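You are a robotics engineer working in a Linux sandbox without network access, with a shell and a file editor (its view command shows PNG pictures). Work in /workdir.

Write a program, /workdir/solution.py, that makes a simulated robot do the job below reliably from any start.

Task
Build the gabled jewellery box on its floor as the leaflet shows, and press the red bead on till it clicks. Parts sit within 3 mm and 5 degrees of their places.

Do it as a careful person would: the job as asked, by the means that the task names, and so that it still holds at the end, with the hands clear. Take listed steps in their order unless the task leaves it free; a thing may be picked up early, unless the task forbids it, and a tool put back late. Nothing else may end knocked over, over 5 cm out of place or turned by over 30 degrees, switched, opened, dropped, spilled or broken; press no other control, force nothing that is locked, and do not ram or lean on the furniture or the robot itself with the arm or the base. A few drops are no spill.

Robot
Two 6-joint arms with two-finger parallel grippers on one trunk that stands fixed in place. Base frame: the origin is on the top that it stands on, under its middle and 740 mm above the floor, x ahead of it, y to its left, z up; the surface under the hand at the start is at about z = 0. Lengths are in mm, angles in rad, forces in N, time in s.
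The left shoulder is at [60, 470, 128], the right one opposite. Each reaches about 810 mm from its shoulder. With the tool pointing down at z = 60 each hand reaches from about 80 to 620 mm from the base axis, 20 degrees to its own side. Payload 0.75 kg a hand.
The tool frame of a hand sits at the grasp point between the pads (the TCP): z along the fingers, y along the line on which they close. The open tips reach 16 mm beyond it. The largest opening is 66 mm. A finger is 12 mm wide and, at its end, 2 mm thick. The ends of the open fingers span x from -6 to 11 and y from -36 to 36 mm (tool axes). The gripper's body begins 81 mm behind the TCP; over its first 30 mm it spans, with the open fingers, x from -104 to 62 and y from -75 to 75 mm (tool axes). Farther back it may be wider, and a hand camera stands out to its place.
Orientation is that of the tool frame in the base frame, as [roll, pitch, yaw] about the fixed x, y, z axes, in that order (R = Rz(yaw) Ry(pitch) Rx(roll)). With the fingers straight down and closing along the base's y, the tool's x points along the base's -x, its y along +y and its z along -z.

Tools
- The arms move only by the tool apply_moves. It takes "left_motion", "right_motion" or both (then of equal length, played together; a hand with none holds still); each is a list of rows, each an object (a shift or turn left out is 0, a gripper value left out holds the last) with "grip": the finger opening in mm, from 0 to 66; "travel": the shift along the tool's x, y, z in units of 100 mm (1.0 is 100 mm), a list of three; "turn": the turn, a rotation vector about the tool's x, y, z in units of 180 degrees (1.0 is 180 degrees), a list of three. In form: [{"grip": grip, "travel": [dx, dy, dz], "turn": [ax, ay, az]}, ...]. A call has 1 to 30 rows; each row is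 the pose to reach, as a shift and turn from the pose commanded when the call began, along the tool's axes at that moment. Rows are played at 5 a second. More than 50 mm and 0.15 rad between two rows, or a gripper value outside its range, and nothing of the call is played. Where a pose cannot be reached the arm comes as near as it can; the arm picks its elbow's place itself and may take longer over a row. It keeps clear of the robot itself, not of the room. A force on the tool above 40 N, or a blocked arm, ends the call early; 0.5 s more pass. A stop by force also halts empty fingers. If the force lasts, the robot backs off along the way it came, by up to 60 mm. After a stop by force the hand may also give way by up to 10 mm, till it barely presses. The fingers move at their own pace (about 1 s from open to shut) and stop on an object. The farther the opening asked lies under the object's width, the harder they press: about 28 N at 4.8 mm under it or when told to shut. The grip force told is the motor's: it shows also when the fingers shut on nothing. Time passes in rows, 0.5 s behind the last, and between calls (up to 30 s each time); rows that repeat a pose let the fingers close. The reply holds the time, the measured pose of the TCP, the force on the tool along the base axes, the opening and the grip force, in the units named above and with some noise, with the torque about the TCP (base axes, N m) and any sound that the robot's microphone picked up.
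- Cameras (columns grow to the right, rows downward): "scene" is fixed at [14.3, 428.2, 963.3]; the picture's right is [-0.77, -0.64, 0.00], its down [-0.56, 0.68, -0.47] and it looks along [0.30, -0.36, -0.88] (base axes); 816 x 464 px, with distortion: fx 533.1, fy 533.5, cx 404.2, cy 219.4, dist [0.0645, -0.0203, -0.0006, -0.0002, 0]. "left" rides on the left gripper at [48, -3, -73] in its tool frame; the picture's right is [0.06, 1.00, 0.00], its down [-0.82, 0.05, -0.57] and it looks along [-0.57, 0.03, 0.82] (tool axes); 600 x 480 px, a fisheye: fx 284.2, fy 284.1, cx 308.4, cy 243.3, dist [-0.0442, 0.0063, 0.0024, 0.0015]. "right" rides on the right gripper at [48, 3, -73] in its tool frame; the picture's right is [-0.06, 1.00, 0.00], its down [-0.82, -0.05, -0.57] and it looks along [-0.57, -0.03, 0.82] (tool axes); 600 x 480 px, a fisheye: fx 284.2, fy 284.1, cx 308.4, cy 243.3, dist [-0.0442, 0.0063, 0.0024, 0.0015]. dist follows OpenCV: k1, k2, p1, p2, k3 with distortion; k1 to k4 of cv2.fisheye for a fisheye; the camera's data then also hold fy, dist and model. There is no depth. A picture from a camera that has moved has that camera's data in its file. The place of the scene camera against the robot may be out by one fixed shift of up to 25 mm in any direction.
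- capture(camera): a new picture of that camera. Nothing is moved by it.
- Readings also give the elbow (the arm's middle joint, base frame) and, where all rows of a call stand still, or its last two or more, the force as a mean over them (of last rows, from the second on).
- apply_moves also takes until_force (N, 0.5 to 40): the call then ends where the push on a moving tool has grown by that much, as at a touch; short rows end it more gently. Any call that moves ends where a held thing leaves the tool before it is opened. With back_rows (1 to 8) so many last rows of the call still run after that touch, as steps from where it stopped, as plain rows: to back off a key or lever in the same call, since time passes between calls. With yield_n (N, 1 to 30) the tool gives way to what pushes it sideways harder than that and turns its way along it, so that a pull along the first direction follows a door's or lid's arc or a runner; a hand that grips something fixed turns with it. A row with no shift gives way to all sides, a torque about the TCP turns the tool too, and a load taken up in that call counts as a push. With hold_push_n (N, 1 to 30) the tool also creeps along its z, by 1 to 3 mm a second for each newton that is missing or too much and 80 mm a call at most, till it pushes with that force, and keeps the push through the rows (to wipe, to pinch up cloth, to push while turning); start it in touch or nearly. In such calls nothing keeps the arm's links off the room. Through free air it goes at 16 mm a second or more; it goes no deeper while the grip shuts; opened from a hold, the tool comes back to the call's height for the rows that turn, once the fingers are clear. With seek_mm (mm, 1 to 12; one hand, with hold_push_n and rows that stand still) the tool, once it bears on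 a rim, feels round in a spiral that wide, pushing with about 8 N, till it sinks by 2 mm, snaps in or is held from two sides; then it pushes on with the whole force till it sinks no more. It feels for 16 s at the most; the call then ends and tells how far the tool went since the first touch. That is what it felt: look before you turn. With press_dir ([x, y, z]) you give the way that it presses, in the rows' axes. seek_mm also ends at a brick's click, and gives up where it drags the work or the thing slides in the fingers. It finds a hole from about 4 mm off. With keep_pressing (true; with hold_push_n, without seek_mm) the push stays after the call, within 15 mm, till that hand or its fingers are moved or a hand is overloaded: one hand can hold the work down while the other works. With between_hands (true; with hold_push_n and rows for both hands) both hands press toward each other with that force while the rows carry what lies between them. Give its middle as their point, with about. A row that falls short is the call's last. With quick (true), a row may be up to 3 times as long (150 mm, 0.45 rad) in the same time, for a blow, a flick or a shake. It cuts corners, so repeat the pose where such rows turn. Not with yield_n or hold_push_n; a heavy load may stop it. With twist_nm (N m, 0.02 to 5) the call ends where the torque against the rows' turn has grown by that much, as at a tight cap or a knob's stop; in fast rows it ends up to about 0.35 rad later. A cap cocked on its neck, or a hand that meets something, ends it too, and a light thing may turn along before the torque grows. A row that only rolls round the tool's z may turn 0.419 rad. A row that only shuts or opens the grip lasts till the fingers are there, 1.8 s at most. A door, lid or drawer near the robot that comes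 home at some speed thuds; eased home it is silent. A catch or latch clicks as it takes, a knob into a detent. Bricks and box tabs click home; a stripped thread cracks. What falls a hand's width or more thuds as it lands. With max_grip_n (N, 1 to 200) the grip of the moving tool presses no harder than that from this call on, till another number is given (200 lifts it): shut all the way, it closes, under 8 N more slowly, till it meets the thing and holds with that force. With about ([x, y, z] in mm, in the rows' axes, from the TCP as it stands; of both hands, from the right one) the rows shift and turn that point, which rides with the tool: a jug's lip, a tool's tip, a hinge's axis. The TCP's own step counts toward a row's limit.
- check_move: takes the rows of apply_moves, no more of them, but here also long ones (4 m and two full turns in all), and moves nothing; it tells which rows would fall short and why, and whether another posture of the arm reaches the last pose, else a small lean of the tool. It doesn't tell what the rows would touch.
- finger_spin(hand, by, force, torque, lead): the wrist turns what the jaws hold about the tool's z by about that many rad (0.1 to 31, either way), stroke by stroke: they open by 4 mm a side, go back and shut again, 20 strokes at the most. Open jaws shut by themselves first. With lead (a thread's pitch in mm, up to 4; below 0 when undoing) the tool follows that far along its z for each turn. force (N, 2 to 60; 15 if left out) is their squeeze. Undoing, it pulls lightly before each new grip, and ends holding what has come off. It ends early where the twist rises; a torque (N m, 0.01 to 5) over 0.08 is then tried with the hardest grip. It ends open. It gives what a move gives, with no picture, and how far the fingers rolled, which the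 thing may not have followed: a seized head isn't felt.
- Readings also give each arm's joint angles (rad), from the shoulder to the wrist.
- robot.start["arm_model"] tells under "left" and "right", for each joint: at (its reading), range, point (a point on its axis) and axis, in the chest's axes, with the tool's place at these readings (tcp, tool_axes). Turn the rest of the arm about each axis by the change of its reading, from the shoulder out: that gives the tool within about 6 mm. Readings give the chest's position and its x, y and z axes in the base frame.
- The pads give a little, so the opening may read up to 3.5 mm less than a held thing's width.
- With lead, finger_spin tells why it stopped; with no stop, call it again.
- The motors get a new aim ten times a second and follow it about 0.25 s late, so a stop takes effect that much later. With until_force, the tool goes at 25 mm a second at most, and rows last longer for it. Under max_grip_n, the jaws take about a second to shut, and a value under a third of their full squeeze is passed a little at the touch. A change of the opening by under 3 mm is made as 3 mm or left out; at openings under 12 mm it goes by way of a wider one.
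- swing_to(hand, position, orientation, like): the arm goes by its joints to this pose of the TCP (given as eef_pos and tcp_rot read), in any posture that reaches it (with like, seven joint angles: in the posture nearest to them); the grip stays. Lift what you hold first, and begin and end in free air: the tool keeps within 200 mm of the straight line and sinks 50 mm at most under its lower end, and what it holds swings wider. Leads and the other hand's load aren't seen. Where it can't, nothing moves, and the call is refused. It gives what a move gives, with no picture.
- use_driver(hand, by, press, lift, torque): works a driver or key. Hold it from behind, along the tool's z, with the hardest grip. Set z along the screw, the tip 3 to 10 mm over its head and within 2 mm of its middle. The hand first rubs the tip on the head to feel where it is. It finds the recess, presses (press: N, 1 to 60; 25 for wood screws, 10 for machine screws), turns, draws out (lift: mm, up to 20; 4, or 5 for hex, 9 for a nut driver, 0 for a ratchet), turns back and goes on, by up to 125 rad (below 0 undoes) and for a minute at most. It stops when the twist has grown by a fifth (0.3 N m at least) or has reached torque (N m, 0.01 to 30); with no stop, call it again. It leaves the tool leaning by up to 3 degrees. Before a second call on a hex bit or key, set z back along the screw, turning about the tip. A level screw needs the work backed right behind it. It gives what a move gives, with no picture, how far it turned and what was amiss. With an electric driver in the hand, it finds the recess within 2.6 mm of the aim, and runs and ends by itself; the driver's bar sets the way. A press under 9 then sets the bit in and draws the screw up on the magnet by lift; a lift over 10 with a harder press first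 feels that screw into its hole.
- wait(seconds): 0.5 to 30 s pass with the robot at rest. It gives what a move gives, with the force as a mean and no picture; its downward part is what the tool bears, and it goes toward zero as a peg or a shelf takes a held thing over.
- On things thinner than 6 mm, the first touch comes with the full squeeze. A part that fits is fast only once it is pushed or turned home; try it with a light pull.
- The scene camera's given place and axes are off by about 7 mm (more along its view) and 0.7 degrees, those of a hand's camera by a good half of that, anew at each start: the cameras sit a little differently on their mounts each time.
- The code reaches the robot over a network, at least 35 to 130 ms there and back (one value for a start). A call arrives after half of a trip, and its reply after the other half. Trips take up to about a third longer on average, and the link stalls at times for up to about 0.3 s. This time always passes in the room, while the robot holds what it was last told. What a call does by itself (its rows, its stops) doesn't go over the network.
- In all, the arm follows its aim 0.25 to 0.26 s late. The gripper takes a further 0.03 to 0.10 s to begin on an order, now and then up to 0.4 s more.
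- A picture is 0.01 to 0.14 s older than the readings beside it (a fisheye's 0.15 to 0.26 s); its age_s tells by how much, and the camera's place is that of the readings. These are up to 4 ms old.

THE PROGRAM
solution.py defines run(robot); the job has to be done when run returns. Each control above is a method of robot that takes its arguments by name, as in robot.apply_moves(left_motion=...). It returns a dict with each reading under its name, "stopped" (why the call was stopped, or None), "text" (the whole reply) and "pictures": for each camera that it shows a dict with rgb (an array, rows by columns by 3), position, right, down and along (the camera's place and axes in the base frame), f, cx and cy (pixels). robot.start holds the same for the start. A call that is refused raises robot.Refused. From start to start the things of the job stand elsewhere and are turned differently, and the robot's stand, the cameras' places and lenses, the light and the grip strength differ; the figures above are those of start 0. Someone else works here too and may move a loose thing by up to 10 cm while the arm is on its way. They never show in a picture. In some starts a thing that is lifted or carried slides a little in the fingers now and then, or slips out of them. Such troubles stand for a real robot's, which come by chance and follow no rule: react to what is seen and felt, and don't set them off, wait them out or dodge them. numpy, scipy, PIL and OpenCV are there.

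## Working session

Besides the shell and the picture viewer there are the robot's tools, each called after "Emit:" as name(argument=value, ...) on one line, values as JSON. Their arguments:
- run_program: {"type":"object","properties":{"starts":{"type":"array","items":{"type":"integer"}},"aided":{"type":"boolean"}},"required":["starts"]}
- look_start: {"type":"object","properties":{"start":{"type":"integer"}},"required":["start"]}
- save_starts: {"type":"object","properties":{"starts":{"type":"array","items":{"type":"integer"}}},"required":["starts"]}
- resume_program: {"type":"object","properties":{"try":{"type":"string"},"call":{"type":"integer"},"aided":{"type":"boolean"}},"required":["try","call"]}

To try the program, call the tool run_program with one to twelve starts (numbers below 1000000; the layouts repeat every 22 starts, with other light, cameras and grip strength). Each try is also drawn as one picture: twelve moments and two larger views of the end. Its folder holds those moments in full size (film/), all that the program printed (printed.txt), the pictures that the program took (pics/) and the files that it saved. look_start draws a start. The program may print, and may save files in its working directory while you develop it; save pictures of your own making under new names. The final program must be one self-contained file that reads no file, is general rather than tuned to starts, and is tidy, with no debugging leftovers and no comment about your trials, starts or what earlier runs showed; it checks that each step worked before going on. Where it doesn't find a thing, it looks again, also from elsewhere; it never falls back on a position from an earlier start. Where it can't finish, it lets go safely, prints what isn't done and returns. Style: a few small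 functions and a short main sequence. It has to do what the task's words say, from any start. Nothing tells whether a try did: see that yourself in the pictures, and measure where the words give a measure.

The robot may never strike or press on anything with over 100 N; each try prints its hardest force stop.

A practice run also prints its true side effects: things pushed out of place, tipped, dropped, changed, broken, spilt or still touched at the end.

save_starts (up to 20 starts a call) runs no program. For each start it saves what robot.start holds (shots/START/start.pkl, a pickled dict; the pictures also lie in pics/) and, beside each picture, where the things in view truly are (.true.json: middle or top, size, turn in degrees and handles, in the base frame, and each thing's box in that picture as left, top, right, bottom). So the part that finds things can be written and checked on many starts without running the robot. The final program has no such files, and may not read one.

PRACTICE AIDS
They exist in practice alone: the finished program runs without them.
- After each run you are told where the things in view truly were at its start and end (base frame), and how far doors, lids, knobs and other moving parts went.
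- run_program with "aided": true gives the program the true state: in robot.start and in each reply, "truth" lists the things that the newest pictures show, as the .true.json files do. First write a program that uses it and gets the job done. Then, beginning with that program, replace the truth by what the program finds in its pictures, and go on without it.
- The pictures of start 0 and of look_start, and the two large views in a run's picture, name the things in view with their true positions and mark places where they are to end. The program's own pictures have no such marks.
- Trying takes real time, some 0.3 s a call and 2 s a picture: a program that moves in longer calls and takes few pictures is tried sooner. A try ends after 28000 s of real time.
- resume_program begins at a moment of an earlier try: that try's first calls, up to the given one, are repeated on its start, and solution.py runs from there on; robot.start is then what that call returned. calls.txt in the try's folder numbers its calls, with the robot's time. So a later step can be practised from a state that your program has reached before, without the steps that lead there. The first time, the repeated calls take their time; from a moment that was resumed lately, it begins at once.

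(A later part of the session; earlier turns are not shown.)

View /workdir/runs/052_start43/film.png

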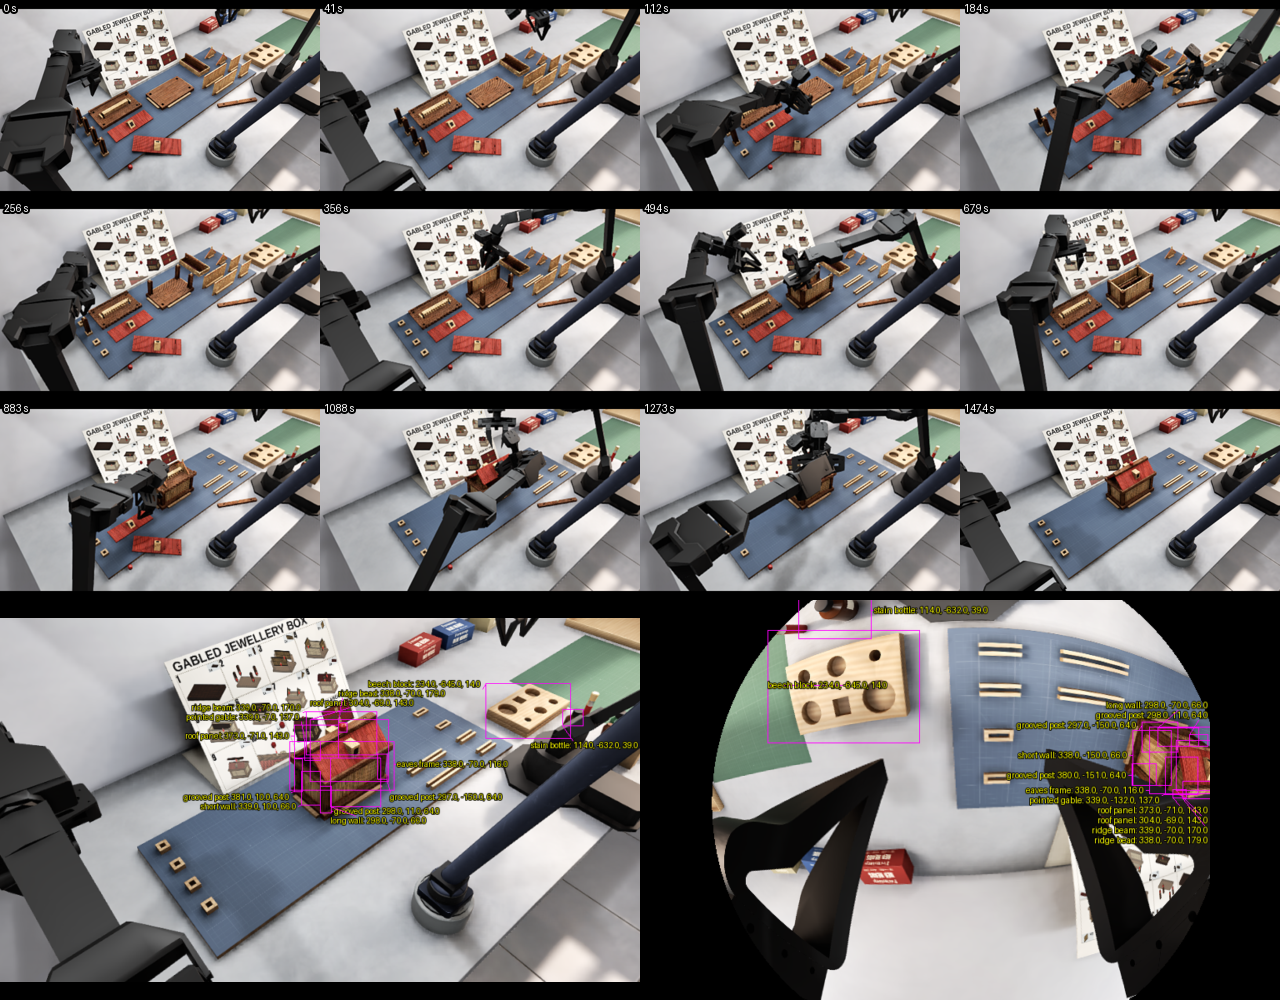

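Emit:
run_program(starts=[57,58,59,60,61,62])

```text
start 57: the program ran to its end; ended at 1413 s after 1110 calls; force stops 0; side effects: none; picture: runs/053_start57/film.png
truly, at the start (base frame, mm): grooved post middle [434.0, 312.0, 60.0], turned -90.0 degrees; grooved post middle [376.0, 312.0, 60.0], turned -90.0 degrees; grooved post middle [318.0, 312.0, 60.0], turned -90.0 degrees; grooved post middle [260.0, 312.0, 60.0], turned -90.0 degrees; long wall middle [264.0, -275.0, 50.0], turned -90.0 degrees; short wall middle [264.0, -422.0, 50.0], turned -90.0 degrees; long wall middle [206.0, -275.0, 50.0], turned -90.0 degrees; short wall middle [206.0, -422.0, 50.0], turned -90.0 degrees; ring insert middle [416.0, -275.0, 38.0], turned -90.0 degrees; eaves frame middle [412.0, 170.0, 24.0], turned -90.0 degrees; pointed gable middle [334.0, -422.0, 45.0], turned -90.0 degrees; pointed gable middle [409.0, -422.0, 45.0], turned -90.0 degrees; roof panel middle [303.0, 170.0, 25.0], turned -90.0 degrees; roof panel middle [215.0, 170.0, 25.0], turned -90.0 degrees; ridge beam middle [140.0, -35.0, 11.0], turned 76.0 degrees; ridge bead middle [112.0, 123.0, 8.0], turned -144.0 degrees
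truly, at the end (base frame, mm): grooved post middle [380.0, 10.0, 64.0], turned 0.0 degrees; grooved post middle [298.0, 10.0, 64.0], turned 90.0 degrees; grooved post middle [298.0, -150.0, 64.0], turned -180.0 degrees; grooved post middle [380.0, -150.0, 64.0], turned -90.0 degrees; short wall middle [338.0, 10.0, 66.0], turned -180.0 degrees; long wall middle [298.0, -71.0, 66.0], turned -90.0 degrees; short wall middle [339.0, -150.0, 66.0], turned -180.0 degrees; eaves frame middle [338.0, -70.0, 116.0], turned -90.0 degrees; pointed gable middle [339.0, -132.0, 137.0], turned -180.0 degrees; roof panel middle [373.0, -71.0, 143.0], turned 90.0 degrees; roof panel middle [304.0, -70.0, 143.0], turned -90.0 degrees; ridge beam middle [338.0, -70.0, 170.0], turned 90.0 degrees; ridge bead middle [338.0, -70.0, 179.0], turned -166.0 degrees; beech block middle [234.0, -645.0, 14.0], turned -90.0 degrees; stain bottle middle [114.0, -632.0, 39.0], turned -90.0 degrees; wax brush middle [119.0, -712.0, 45.0], turned -90.0 degrees
The box is built and its bead is pressed on.

start 58: the program ran to its end; ended at 1285 s after 1028 calls; force stops 0; side effects: none; picture: runs/053_start58/film.png
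truly, at the start (base frame, mm): grooved post middle [434.0, 312.0, 60.0], turned -90.0 degrees; grooved post middle [376.0, 312.0, 60.0], turned -90.0 degrees; grooved post middle [318.0, 312.0, 60.0], turned -90.0 degrees; grooved post middle [260.0, 312.0, 60.0], turned -90.0 degrees; long wall middle [264.0, -275.0, 50.0], turned -90.0 degrees; short wall middle [264.0, -422.0, 50.0], turned -90.0 degrees; long wall middle [206.0, -275.0, 50.0], turned -90.0 degrees; short wall middle [206.0, -422.0, 50.0], turned -90.0 degrees; ring insert middle [384.0, -266.0, 38.0], turned -134.0 degrees; eaves frame middle [412.0, 170.0, 24.0], turned -90.0 degrees; pointed gable middle [334.0, -422.0, 45.0], turned -90.0 degrees; pointed gable middle [409.0, -422.0, 45.0], turned -90.0 degrees; roof panel middle [303.0, 170.0, 25.0], turned -90.0 degrees; roof panel middle [204.0, 132.0, 25.0], turned -75.0 degrees; ridge beam middle [101.0, -307.0, 11.0], turned 130.0 degrees; ridge bead middle [120.0, 41.0, 8.0], turned -101.0 degrees
truly, at the end (base frame, mm): grooved post middle [299.0, 10.0, 64.0], turned 90.0 degrees; grooved post middle [298.0, -150.0, 64.0], turned 180.0 degrees; grooved post middle [380.0, -151.0, 64.0], turned -90.0 degrees; long wall middle [299.0, -71.0, 66.0], turned -90.0 degrees; short wall middle [339.0, -151.0, 66.0], turned 0.0 degrees; eaves frame middle [340.0, -71.0, 116.0], turned -90.0 degrees; pointed gable middle [340.0, -133.0, 137.0], turned 0.0 degrees; pointed gable middle [340.0, -9.0, 137.0], turned 1.0 degrees; roof panel middle [374.0, -71.0, 143.0], turned 90.0 degrees; roof panel middle [305.0, -70.0, 143.0], turned -90.0 degrees; ridge beam middle [339.0, -70.0, 170.0], turned 90.0 degrees; ridge bead middle [339.0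, -70.0, 179.0], turned -12.0 degrees; beech block middle [234.0, -645.0, 14.0], turned -90.0 degrees; stain bottle middle [114.0, -632.0, 39.0], turned -90.0 degrees; wax brush middle [119.0, -712.0, 45.0], turned -90.0 degrees; burnisher middle [39.0, -632.0, 39.0], turned -90.0 degrees
The box is built and its bead is pressed on.

start 59: the program ran to its end; ended at 1370 s after 1102 calls; force stops 0; side effects: none; picture: runs/053_start59/film.png
truly, at the start (base frame, mm): grooved post middle [434.0, 312.0, 60.0], turned -90.0 degrees; grooved post middle [376.0, 312.0, 60.0], turned -90.0 degrees; grooved post middle [318.0, 312.0, 60.0], turned -90.0 degrees; grooved post middle [260.0, 312.0, 60.0], turned -90.0 degrees; long wall middle [264.0, -275.0, 50.0], turned -90.0 degrees; short wall middle [264.0, -422.0, 50.0], turned -90.0 degrees; long wall middle [206.0, -275.0, 50.0], turned -90.0 degrees; short wall middle [206.0, -422.0, 50.0], turned -90.0 degrees; ring insert middle [357.0, -236.0, 38.0], turned 176.0 degrees; eaves frame middle [412.0, 170.0, 24.0], turned -90.0 degrees; pointed gable middle [334.0, -422.0, 45.0], turned -90.0 degrees; pointed gable middle [409.0, -422.0, 45.0], turned -90.0 degrees; roof panel middle [303.0, 170.0, 25.0], turned -90.0 degrees; roof panel middle [114.0, 273.0, 13.0], turned -89.0 degrees; ridge beam middle [161.0, 64.0, 19.0], turned 108.0 degrees; ridge bead middle [245.0, 182.0, 20.0], turned -18.0 degrees
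truly, at the end (base frame, mm): grooved post middle [380.0, 10.0, 64.0], turned 1.0 degrees; grooved post middle [298.0, 10.0, 64.0], turned 90.0 degrees; grooved post middle [298.0, -150.0, 64.0], turned 180.0 degrees; grooved post middle [380.0, -150.0, 64.0], turned -90.0 degrees; long wall middle [380.0, -70.0, 66.0], turned -90.0 degrees; short wall middle [338.0, 10.0, 66.0], turned 0.0 degrees; long wall middle [298.0, -70.0, 66.0], turned -90.0 degrees; short wall middle [338.0, -150.0, 66.0], turned 0.0 degrees; eaves frame middle [338.0, -70.0, 116.0], turned -90.0 degrees; pointed gable middle [338.0, -132.0, 137.0], turned -1.0 degrees; pointed gable middle [339.0, -8.0, 137.0], turned 180.0 degrees; roof panel middle [373.0, -70.0, 143.0], turned 90.0 degrees; roof panel middle [304.0, -69.0, 143.0], turned -90.0 degrees; ridge beam middle [339.0, -69.0, 170.0], turned 90.0 degrees; ridge bead middle [339.0, -69.0, 179.0], turned 13.0 degrees; beech block middle [234.0, -645.0, 14.0], turned -90.0 degrees
bead: the bead is not where it was
The box is built and its bead is pressed on.

start 60: the program ran to its end; ended at 1269 s after 1050 calls; force stops 0; side effects: none; picture: runs/053_start60/film.png
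truly, at the start (base frame, mm): grooved post middle [434.0, 312.0, 60.0], turned -90.0 degrees; grooved post middle [376.0, 312.0, 60.0], turned -90.0 degrees; grooved post middle [318.0, 312.0, 60.0], turned -90.0 degrees; grooved post middle [260.0, 312.0, 60.0], turned -90.0 degrees; long wall middle [264.0, -275.0, 50.0], turned -90.0 degrees; short wall middle [264.0, -422.0, 50.0], turned -90.0 degrees; long wall middle [206.0, -275.0, 50.0], turned -90.0 degrees; short wall middle [206.0, -422.0, 50.0], turned -90.0 degrees; ring insert middle [360.0, -284.0, 38.0], turned -84.0 degrees; eaves frame middle [412.0, 170.0, 24.0], turned -90.0 degrees; pointed gable middle [334.0, -422.0, 45.0], turned -90.0 degrees; pointed gable middle [409.0, -422.0, 45.0], turned -90.0 degrees; roof panel middle [303.0, 170.0, 25.0], turned -90.0 degrees; roof panel middle [124.0, 66.0, 19.0], turned -105.0 degrees; ridge beam middle [128.0, -224.0, 17.0], turned -61.0 degrees; ridge bead middle [245.0, 183.0, 20.0], turned -171.0 degrees
truly, at the end (base frame, mm): grooved post middle [298.0, 10.0, 64.0], turned 90.0 degrees; grooved post middle [297.0, -150.0, 64.0], turned 180.0 degrees; grooved post middle [380.0, -150.0, 64.0], turned -90.0 degrees; long wall middle [298.0, -70.0, 66.0], turned -90.0 degrees; short wall middle [339.0, -150.0, 66.0], turned 0.0 degrees; eaves frame middle [339.0, -69.0, 116.0], turned -90.0 degrees; pointed gable middle [339.0, -132.0, 137.0], turned 180.0 degrees; pointed gable middle [340.0, -8.0, 137.0], turned 180.0 degrees; roof panel middle [304.0, -69.0, 143.0], turned -90.0 degrees; roof panel middle [374.0, -70.0, 143.0], turned 90.0 degrees; ridge beam middle [339.0, -71.0, 170.0], turned -90.0 degrees; ridge bead middle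 [338.0, -71.0, 179.0], turned 131.0 degrees; beech block middle [234.0, -645.0, 14.0], turned -90.0 degrees; stain bottle middle [114.0, -632.0, 39.0], turned -90.0 degrees; wax brush middle [119.0, -712.0, 45.0], turned -90.0 degrees; burnisher middle [39.0, -632.0, 39.0], turned -90.0 degrees
The box is built and its bead is pressed on.

start 61: the program ran to its end; ended at 1599 s after 1251 calls; force stops 0; side effects: none; picture: runs/053_start61/film.png
truly, at the start (base frame, mm): grooved post middle [434.0, 312.0, 60.0], turned -90.0 degrees; grooved post middle [376.0, 312.0, 60.0], turned -90.0 degrees; grooved post middle [318.0, 312.0, 60.0], turned -90.0 degrees; grooved post middle [260.0, 312.0, 60.0], turned -90.0 degrees; long wall middle [264.0, -275.0, 50.0], turned -90.0 degrees; short wall middle [264.0, -422.0, 50.0], turned -90.0 degrees; long wall middle [206.0, -275.0, 50.0], turned -90.0 degrees; short wall middle [206.0, -422.0, 50.0], turned -90.0 degrees; ring insert middle [366.0, -257.0, 38.0], turned 83.0 degrees; eaves frame middle [412.0, 170.0, 24.0], turned -90.0 degrees; pointed gable middle [334.0, -422.0, 45.0], turned -90.0 degrees; pointed gable middle [409.0, -422.0, 45.0], turned -90.0 degrees; roof panel middle [303.0, 170.0, 25.0], turned -90.0 degrees; roof panel middle [154.0, 144.0, 23.0], turned -177.0 degrees; ridge beam middle [123.0, -195.0, 17.0], turned -56.0 degrees; ridge bead middle [122.0, 269.0, 8.0], turned -135.0 degrees
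truly, at the end (base frame, mm): grooved post middle [381.0, 10.0, 64.0], turned 0.0 degrees; grooved post middle [298.0, 11.0, 64.0], turned 90.0 degrees; grooved post middle [297.0, -149.0, 64.0], turned 180.0 degrees; grooved post middle [380.0, -150.0, 64.0], turned -90.0 degrees; long wall middle [380.0, -71.0, 66.0], turned -90.0 degrees; short wall middle [340.0, 10.0, 66.0], turned -1.0 degrees; long wall middle [298.0, -69.0, 66.0], turned -91.0 degrees; short wall middle [339.0, -150.0, 66.0], turned -1.0 degrees; eaves frame middle [339.0, -69.0, 116.0], turned -90.0 degrees; pointed gable middle [338.0, -132.0, 137.0], turned 180.0 degrees; pointed gable middle [339.0, -8.0, 137.0], turned 0.0 degrees; roof panel middle [304.0, -69.0, 143.0], turned -90.0 degrees; roof panel middle [373.0, -69.0, 143.0], turned 90.0 degrees; ridge beam middle [339.0, -69.0, 170.0], turned -90.0 degrees; ridge bead middle [339.0, -69.0, 179.0], turned -134.0 degrees; beech block middle [234.0, -645.0, 14.0], turned -90.0 degrees
The box is built and its bead is pressed on.

start 62: the program ran to its end; ended at 1343 s after 1031 calls; force stops 0; side effects: none; picture: runs/053_start62/film.png
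truly, at the start (base frame, mm): grooved post middle [434.0, 312.0, 60.0], turned -90.0 degrees; grooved post middle [376.0, 312.0, 60.0], turned -90.0 degrees; grooved post middle [318.0, 312.0, 60.0], turned -90.0 degrees; grooved post middle [260.0, 312.0, 60.0], turned -90.0 degrees; long wall middle [264.0, -275.0, 50.0], turned -90.0 degrees; short wall middle [264.0, -422.0, 50.0], turned -90.0 degrees; long wall middle [206.0, -275.0, 50.0], turned -90.0 degrees; short wall middle [206.0, -422.0, 50.0], turned -90.0 degrees; ring insert middle [381.0, -246.0, 38.0], turned 173.0 degrees; eaves frame middle [418.0, 162.0, 24.0], turned 88.0 degrees; pointed gable middle [334.0, -422.0, 45.0], turned -90.0 degrees; pointed gable middle [409.0, -422.0, 45.0], turned -90.0 degrees; roof panel middle [303.0, 170.0, 25.0], turned -90.0 degrees; roof panel middle [114.0, 218.0, 13.0], turned 104.0 degrees; ridge beam middle [161.0, -99.0, 20.0], turned -120.0 degrees; ridge bead middle [245.0, 128.0, 20.0], turned 177.0 degrees
truly, at the end (base frame, mm): grooved post middle [381.0, 10.0, 64.0], turned -1.0 degrees; grooved post middle [299.0, 10.0, 64.0], turned 90.0 degrees; grooved post middle [298.0, -150.0, 64.0], turned 180.0 degrees; grooved post middle [380.0, -150.0, 64.0], turned -90.0 degrees; short wall middle [340.0, 10.0, 66.0], turned 0.0 degrees; long wall middle [298.0, -71.0, 66.0], turned -90.0 degrees; short wall middle [339.0, -150.0, 66.0], turned 0.0 degrees; eaves frame middle [340.0, -70.0, 116.0], turned 90.0 degrees; pointed gable middle [340.0, -132.0, 137.0], turned 180.0 degrees; roof panel middle [375.0, -71.0, 143.0], turned 90.0 degrees; roof panel middle [306.0, -69.0, 143.0], turned -90.0 degrees; ridge beam middle [340.0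, -70.0, 170.0], turned -91.0 degrees; ridge bead middle [340.0, -70.0, 179.0], turned 172.0 degrees; beech block middle [234.0, -645.0, 14.0], turned -90.0 degrees; stain bottle middle [114.0, -632.0, 39.0], turned -90.0 degrees; wax brush middle [119.0, -712.0, 45.0], turned -90.0 degrees
The box is built and its bead is pressed on.
```

```bash
cd /workdir && cp solution.py old/clean_j.py; sed -n 1,260p src/20_kit.py
```

```text
# ---------------------------------------------------------------- the kit

BOARD_TOP, FLOOR_TOP, FRAME_FOOT = 12., 28., 104.
BOARD_X, BOARD_Y = (-165, 135), (-420, 420)
CORNERS = [(i * 41., j * 80.) for j in SIGNS for i in (1, -1)]
HOLDERS = {'post': [(x, 382) for x in (-79, -21, 37, 95)],
           'long wall': [(-75, -205), (-133, -205)],
           'short wall': [(-75, -352), (-133, -352)],
           'gable': [(-5, -352), (70, -352)]}


def board_solids():
    solids = [('blue', block(BOARD_X, BOARD_Y, (0, BOARD_TOP))), ('brown', block(56, 95, (12, FLOOR_TOP)))]
    solids += [('dark', block(5, 5, (27, 28.02)) + [x, y, 0]) for x, y in CORNERS]
    for s in SIGNS:
        solids += [('pine', block((s * 56.5, s * 65.5), 66.5, (12, 20))),
                   ('pine', block(39.4, (s * 95.5, s * 104.5), (12, 20)))]
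    sizes = {'post': (11, 11), 'long wall': (8.8, 60), 'short wall': (8.8, 28.4), 'gable': (8.8, 21.4)}
    for kind, places in HOLDERS.items():
        solids += [('pine', block(*sizes[kind], (12, 23)) + [x, y, 0]) for x, y in places]
    return solids


def post_solids():
    """The origin lies under the shoulder; the grooves face -x and +y."""
    z = (0, 76)
    body = [block((-4, 8), (-8, 4), z), block((-8, -4), (-8, -3.25), z), block((3.25, 8), (4, 8), z),
            block((-8, -3.25), (3.25, 8), z)]
    return [('brown', corners) for corners in body] + [
        ('dark', block((-4.02, -3), 3.25, (0.1, 75.9))), ('dark', block(3.25, (3, 4.02), (0.1, 75.9))),
        ('pale', lathe((3, 76), (3, 82), (2, 83))),
        ('pale', join(block(4.4, 4.4, (-10, 0)), block(3.4, 3.4, (-11,))))]


def frame_solids():
    solids = [('brown', block(57, 95, (0, 8))), ('pale', block(8, 59, (8, 24)))]
    solids += [('dark', block(4, 4, (7, 8.02)) + [x, y, 0]) for x, y in CORNERS]
    for s in SIGNS:
        solids += [('brown', block((s * 57, s * 51.7), 95, (8, 14.6))),
                   ('dark', block(16, (s * 59, s * 65), (7, 8.02))),
                   ('pale', block(12, (s * 65, s * 71), (8, 17)))]
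        solids += [('brown', block((s * 51.7, s * 42), (e * 89, e * 95), (8, 14.6))) for e in SIGNS]
    return solids


def wall_solids(half):
    bands = [('band', block(2.52, half - 0.1, z)) for z in ((0.1, 5.5), (69.7, 74.9))]
    return [('pale', block(2.5, half, (0, 75)))] + bands


def gable_solids():
    """The origin lies under the shoulder."""
    def plate(half, eave):
        return np.array([(s * half, y, z) for s in SIGNS for y, z in
                         [(43.5, 0), (43.5, eave), (3, 40.5 + eave), (-3, 40.5 + eave), (-43.5, eave), (-43.5, 0)]])
    return [('band', plate(2.5, 4.2)), ('pale', plate(2.52, 0.2)),
            ('pale', lathe((2.45, 44), (2.45, 57.3), (1.8, 58.3))), ('pale', block(2.5, 15, (-6.7, 0)))]


def panel_solids():
    """The eave, and the dormer's window, lie toward -x."""
    dormer = np.array([(x, y, z) for y in (-11, 11) for x, z in [(-17, 5), (22.7, 5), (2.9, 25)]])
    window = np.array([(x + d, y, x + 22.3) for x in (-12, -2) for y in (-6, 6) for d in (0, 1)])
    return [('red', block(31, 88, (0, 5))), ('pale', dormer), ('dark', window)]


def insert_solids():
    solids = [('felt', block(36, 70, (0.1, 3))), ('brown', block(3.5, 66.7, (3, 52)))]
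    for s in SIGNS:
        solids += [('pale', block((s * 37, s * 33.2), 70.5, (0, 26))),
                   ('pale', block(33.2, (s * 70.5, s * 66.7), (0, 26)))]
    return solids


def beam_solids():
    return [('brown', block(8.5, 88, (0, 10.6))), ('ivory', lathe((2.5, 10.6), (2.5, 20), (1.8, 21)))] + [
        ('dark', block(3, 3, (-0.02, 10.62)) + [0, s * 62, 0]) for s in SIGNS]


def bead_solids():
    """The glossy top shows glare rather than its colour."""
    return [('ruby', lathe((6, 0), (8, 2.4), (8, 12), (4.9, 15.4), sides=24)), ('glare', lathe((4.9, 15.4), (4.4, 16)))]


SHAPES = {'board': Shape(board_solids(), 4), 'post': Shape(post_solids()), 'frame': Shape(frame_solids()),
          'long wall': Shape(wall_solids(75)), 'short wall': Shape(wall_solids(36)),
          'gable': Shape(gable_solids()), 'panel': Shape(panel_solids()), 'insert': Shape(insert_solids()),
          'beam': Shape(beam_solids()), 'bead': Shape(bead_solids(), 1.5),
          'leaflet': Shape([('paper', join(block((0, 150), 212, (0,)), block((150,), 212, (268,))))], 9)}
UNDERSIDES = {'post': [X, -X, Y, -Y], 'long wall': [X], 'short wall': [X], 'gable': [X], 'insert': [-Z, X, Y],
              'frame': [-Z, Z], 'panel': [-Z, (0.58, 0, 0.81), (-0.51, 0, 0.86)], 'beam': [-Z, X, Z], 'bead': [-Z, X]}
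QUARTERS = pose(turn(Z, np.arange(0, 360, 90)))
TWINS = {'panel': QUARTERS[2:3], 'beam': [pose(turn(Y, 180), 10.6 * Z)],
         'short wall': [pose(turn(X, 90), (0, 37.5, 37.5))],
         'post': [*QUARTERS[1:], *pose(turn(X, 180), 76 * Z) @ QUARTERS]}
STEADY = ('insert', 'frame', 'panel', 'beam', 'bead')
PLATES = ('long wall', 'short wall', 'gable')


def attitudes(kind):
    """Turns that leave a part lying steadily on a level top."""
    return [Rotation.align_vectors([-Z], [down])[0].as_matrix() for down in UNDERSIDES[kind]]


def at(x, y, z, degrees=0):
    return pose(turn(Z, degrees), (x, y, z))


def new_part(kind, T):
    return Part(kind, SHAPES[kind], T)


def ground(points):
    """Height of the table, the board or the floor under points."""
    x, y = points[..., 0], points[..., 1]
    on_board = (BOARD_X[0] < x) & (x < BOARD_X[1]) & (BOARD_Y[0] < y) & (y < BOARD_Y[1])
    return np.where((abs(x) < 56) & (abs(y) < 95), FLOOR_TOP, BOARD_TOP * on_board)


def standing_parts():
    """The board, the leaflet, and the parts that stand in the board's holders."""
    heights = {'post': 24, 'long wall': 12, 'short wall': 12, 'gable': 18.7}
    held = [new_part(kind, at(x, y, heights[kind])) for kind, places in HOLDERS.items() for x, y in places]
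    return [new_part('board', pose()), new_part('leaflet', at(155, 0, 0))] + held


# ---------------------------------------------------------------- the gripper

FINGER = Shape([('ignored', join(block((-3.5, 8), (0, 3), (16,)), block((-23, 33), (2.5, 28), (-58,)))),
                ('ignored', block((-24, 33), (2.5, 30), (-85, -58)))], 4)
PALM = Shape([('ignored', block((-30, 32), 72, (-120, -75))), ('ignored', block((-104, -30), 26, (-135, -81))),
              ('ignored', block((32, 62), 11, (-100, -76))), ('ignored', block(32, 32, (-230, -120)))], 6)


def hand_parts(tool, gap):
    return [Part('robot', FINGER, tool @ pose(np.diag([1., s, 1.]), (0, s * gap / 2, 0))) for s in SIGNS] + [
        Part('robot', PALM, tool)]


# ---------------------------------------------------------------- the leaflet

SEATS = {'post': [(0, 0, 78)], 'frame': [(0, -62, 8), (0, 62, 8)], 'gable': [(0, 0, 58)], 'beam': [(0, 0, 21)]}
PLAY = {'post': (0.4, 0.4, 0.2, 0.003, 0.003, 0.03), 'frame': (1, 1, 0.3, 0.004, 0.004, 0.012),
        'gable': (0.8, 0.8, 0.3, 0.005, 0.02, 0.015), 'beam': (1.5, 1.5, 1, 0.01, 0.04, 0.02)}
FITS = {'post': (4, -11, 1, 6), 'long wall': (75, 0, 0.6, 0), 'short wall': (36, 0, 0.6, 0), 'insert': (70, 0, 0.9, 0),
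        'frame': (80, 0, 0.9, 5), 'gable': (15, -6.7, 0.8, 6), 'panel': (88, 0, 1, 0), 'beam': (62, 0, 0.7, 5),
        'bead': (3, 0, 0.8, 5)}


class Step:
    """One part's place. It enters from depth above it, between or onto the parts of the supporting steps."""

    def __init__(self, kind, T, depth, supports=(), turns=(0, 180)):
        self.kind, self.depth, self.supports, self.part, self.seat = kind, depth, supports, None, None
        self.goals = np.array([T @ at(0, 0, 0, degrees) for degrees in turns])
        if kind.endswith('wall'):
            self.goals = np.vstack([self.goals, self.goals @ pose(turn(X, 180), 75 * Z)])
        half, level, self.slack, self.stir = FITS[kind]
        self.foot = apply(T, np.array([(0, s * half, level) for s in SIGNS]))
        self.efforts = self.searches = self.misfits = 0

    def props(self):
        """The supporting parts, each with its pose at rest and the spread of that pose."""
        return {step.part: (step.seat, PLAY[step.kind]) for step in self.supports}

    def misses(self, part, T):
        """The ways from the two ends of a part's foot to where they lie in pose T."""
        foot = apply(inv(self.nearest_goal(T)), self.foot)
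        return apply(T, foot) - apply(part.T, foot)

    def offset(self):
        """The level shift and turn by which the supports' seats lie off their places."""
        if not self.supports:
            return pose()
        seats = [(np.array(SEATS[step.kind], float), step) for step in self.supports]
        wanted = np.vstack([apply(step.nearest_goal(step.part.T), points) for points, step in seats]) @ [1, 1j, 0]
        found = np.vstack([apply(step.part.T, points) for points, step in seats]) @ [1, 1j, 0]
        angle = np.angle(np.vdot(wanted - wanted.mean(), found - found.mean()))
        shift = found.mean() - wanted.mean() * np.exp(1j * angle)
        return at(shift.real, shift.imag, 0, np.degrees(angle))

    def nearest_goal(self, T):
        return self.goals[gap_between(T, self.goals)[1].argmin()]

    def goals_for(self, part):
        return self.nearest_goal(part.T)[None] if self.has_entered(part) else self.goals

    def place(self, part):
        """Where a part belongs on the supports as they stand."""
        return self.offset() @ self.nearest_goal(part.T)

    def is_over(self, part, aside, above):
        """Whether a part is no farther than this from its way in, and no higher than this over the entry."""
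        misses = self.misses(part, self.place(part))
        upright = gap_between(part.T, self.place(part))[1] < 20
        return upright and norm(misses[:, :2], axis=1).max() < aside and -misses[:, 2].min() < self.depth + above

    def has_entered(self, part):
        return self.is_over(part, 4, -2.2)


def instructions():
    posts = [Step('post', at(x, y, FLOOR_TOP, degrees), 11, turns=[0])
             for (x, y), degrees in zip(CORNERS, (0, -90, 90, 180))]
    walls = [Step('long wall', at(x, 0, FLOOR_TOP), 76, posts[k::2]) for k, x in enumerate((41, -41))]
    walls += [Step('short wall', at(0, y, FLOOR_TOP, 90), 76, posts[k:k + 2]) for k, y in ((2, 80), (0, -80))]
    insert = Step('insert', at(0, 0, FLOOR_TOP), 83, posts)
    frame = Step('frame', at(0, 0, FRAME_FOOT), 8, posts)
    gables = [Step('gable', at(0, y, FRAME_FOOT + 8, 90), 17, [frame]) for y in (62, -62)]
    slope = pose(turn(Y, -45), (-25.3, 0, FRAME_FOOT + 29.9))
    panels = [Step('panel', at(0, 0, 0, degrees) @ slope, 8, [frame], [0]) for degrees in (180, 0)]
    beam = Step('beam', at(0, 0, FRAME_FOOT + 55.9), 9.5, gables)
    bead = Step('bead', at(0, 0, FRAME_FOOT + 67.9), 9, [beam], range(0, 360, 30))
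    return posts + walls + [insert, frame] + gables + panels + [beam, bead]
```

View /workdir/runs/053_start62/film.png

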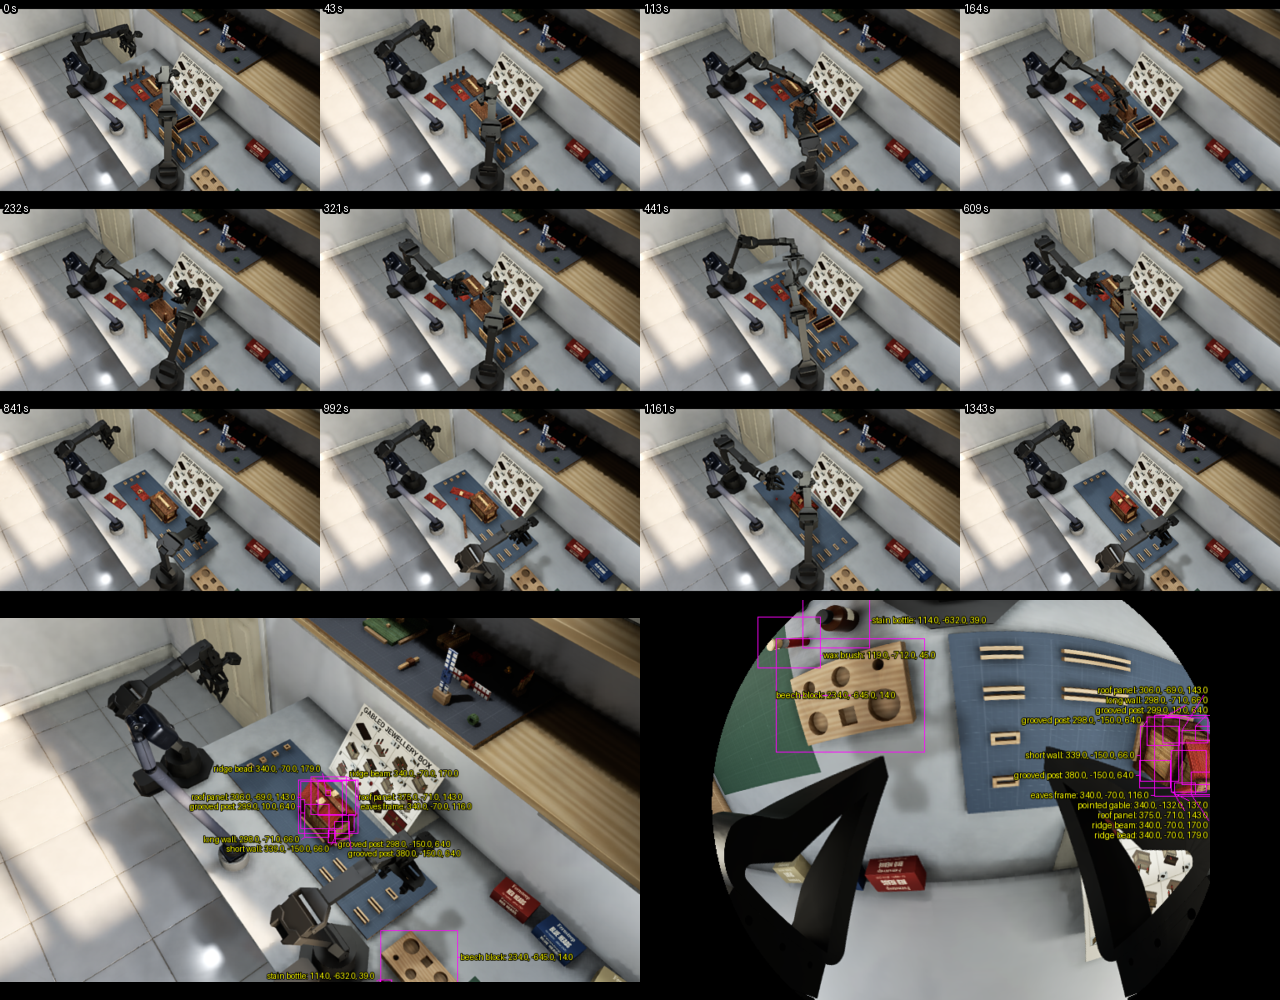

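```bash
cd /workdir; ls runs/053_start62/pics | head; ls runs/053_start62/pics | wc -l; ls runs/053_start62/pics | grep -c true; cat dev/t62.py | head -60
```

```text
000_left.json
000_left.png
000_right.json
000_right.png
000_scene.json
000_scene.png
006_left.json
006_left.png
009_left.json
009_left.png
740
0
"""offsets of the built parts against the board alone, from the pictures that a clean run took: t62.py RUN X0 pic..."""
from t15 import *
import json, glob
from PIL import Image
def pic_view(run, name, x0):
    d=json.load(open(f'{folder(run)}/pics/{name}.json')); d['rgb']=np.array(Image.open(f'{folder(run)}/pics/{name}.png').convert('RGB'))
    side=name.split('_')[1]; s=1 if side=='left' else -1
    mount=picture_pose(dict(right=[.06*s,1,0],down=[-.82,.05*s,-.57],along=[-.57,.03*s,.82],position=[48,-3*s,-73]))
    T=pose(p=(-x0,70,0))@picture_pose(d); v=View(d,T,(60,.1),hand_parts(T@inv(mount),66)); v.side=side; v.mount=mount; return v
def built(n=16):
    steps=instructions(); parts=standing_parts()[:2]
    for s in steps[:n]: s.part=new_part(s.kind,s.goals[0]); s.seat=s.part.T; parts.append(s.part)
    return steps,parts
def report(steps,js):
    return ' | '.join('%s %4.1f %4.1f %4.1f %4.1fd'%(steps[j].kind[:3],*(steps[j].part.middle()-new_part(steps[j].kind,steps[j].nearest_goal(steps[j].part.T)).middle()),gap_between(steps[j].part.T,steps[j].nearest_goal(steps[j].part.T))[1]) for j in js)
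def measure_run(run,names,x0=339,n=16):
    steps,parts=built(n); views=[pic_view(run,a,x0) for a in names]
    for v in views:
        locate_camera(v,parts,25); v.hands=hand_parts(v.T@inv(v.mount),66); v.expected=v.T; v.spread=np.repeat((3,.015),3)
    js=[j for j in (9,10,11,12,13,14,15) if j<n]
    for _ in range(2): q=fit(views,parts,{steps[j].part:(own_frame(steps[j].part),SEATED) for j in js},(8,5,3,3),parts[:2])
    return steps,parts,views,js,q
if __name__=='__main__':
    run=sys.argv[1]; o=dict(a.split('=') for a in sys.argv[2:] if '=' in a); names=[a for a in sys.argv[2:] if '=' not in a]
    names=names or [os.path.basename(f)[:-4] for f in sorted(glob.glob(folder(run)+'/pics/*.png'),key=lambda f:int(os.path.basename(f).split('_')[0]))[-3:]]
    steps,parts,views,js,q=measure_run(run,names,float(o.get('x',339)),int(o.get('n',16)))
    print(run,['%.2f'%v.match for v in views],np.round(q,2)); print('  ',report(steps,js))
    sheet([overlay(v,parts,scale=1.2,hits=True,hands=False,crop=None,label=v.side,gamma=0.7) for v in views],2)
```

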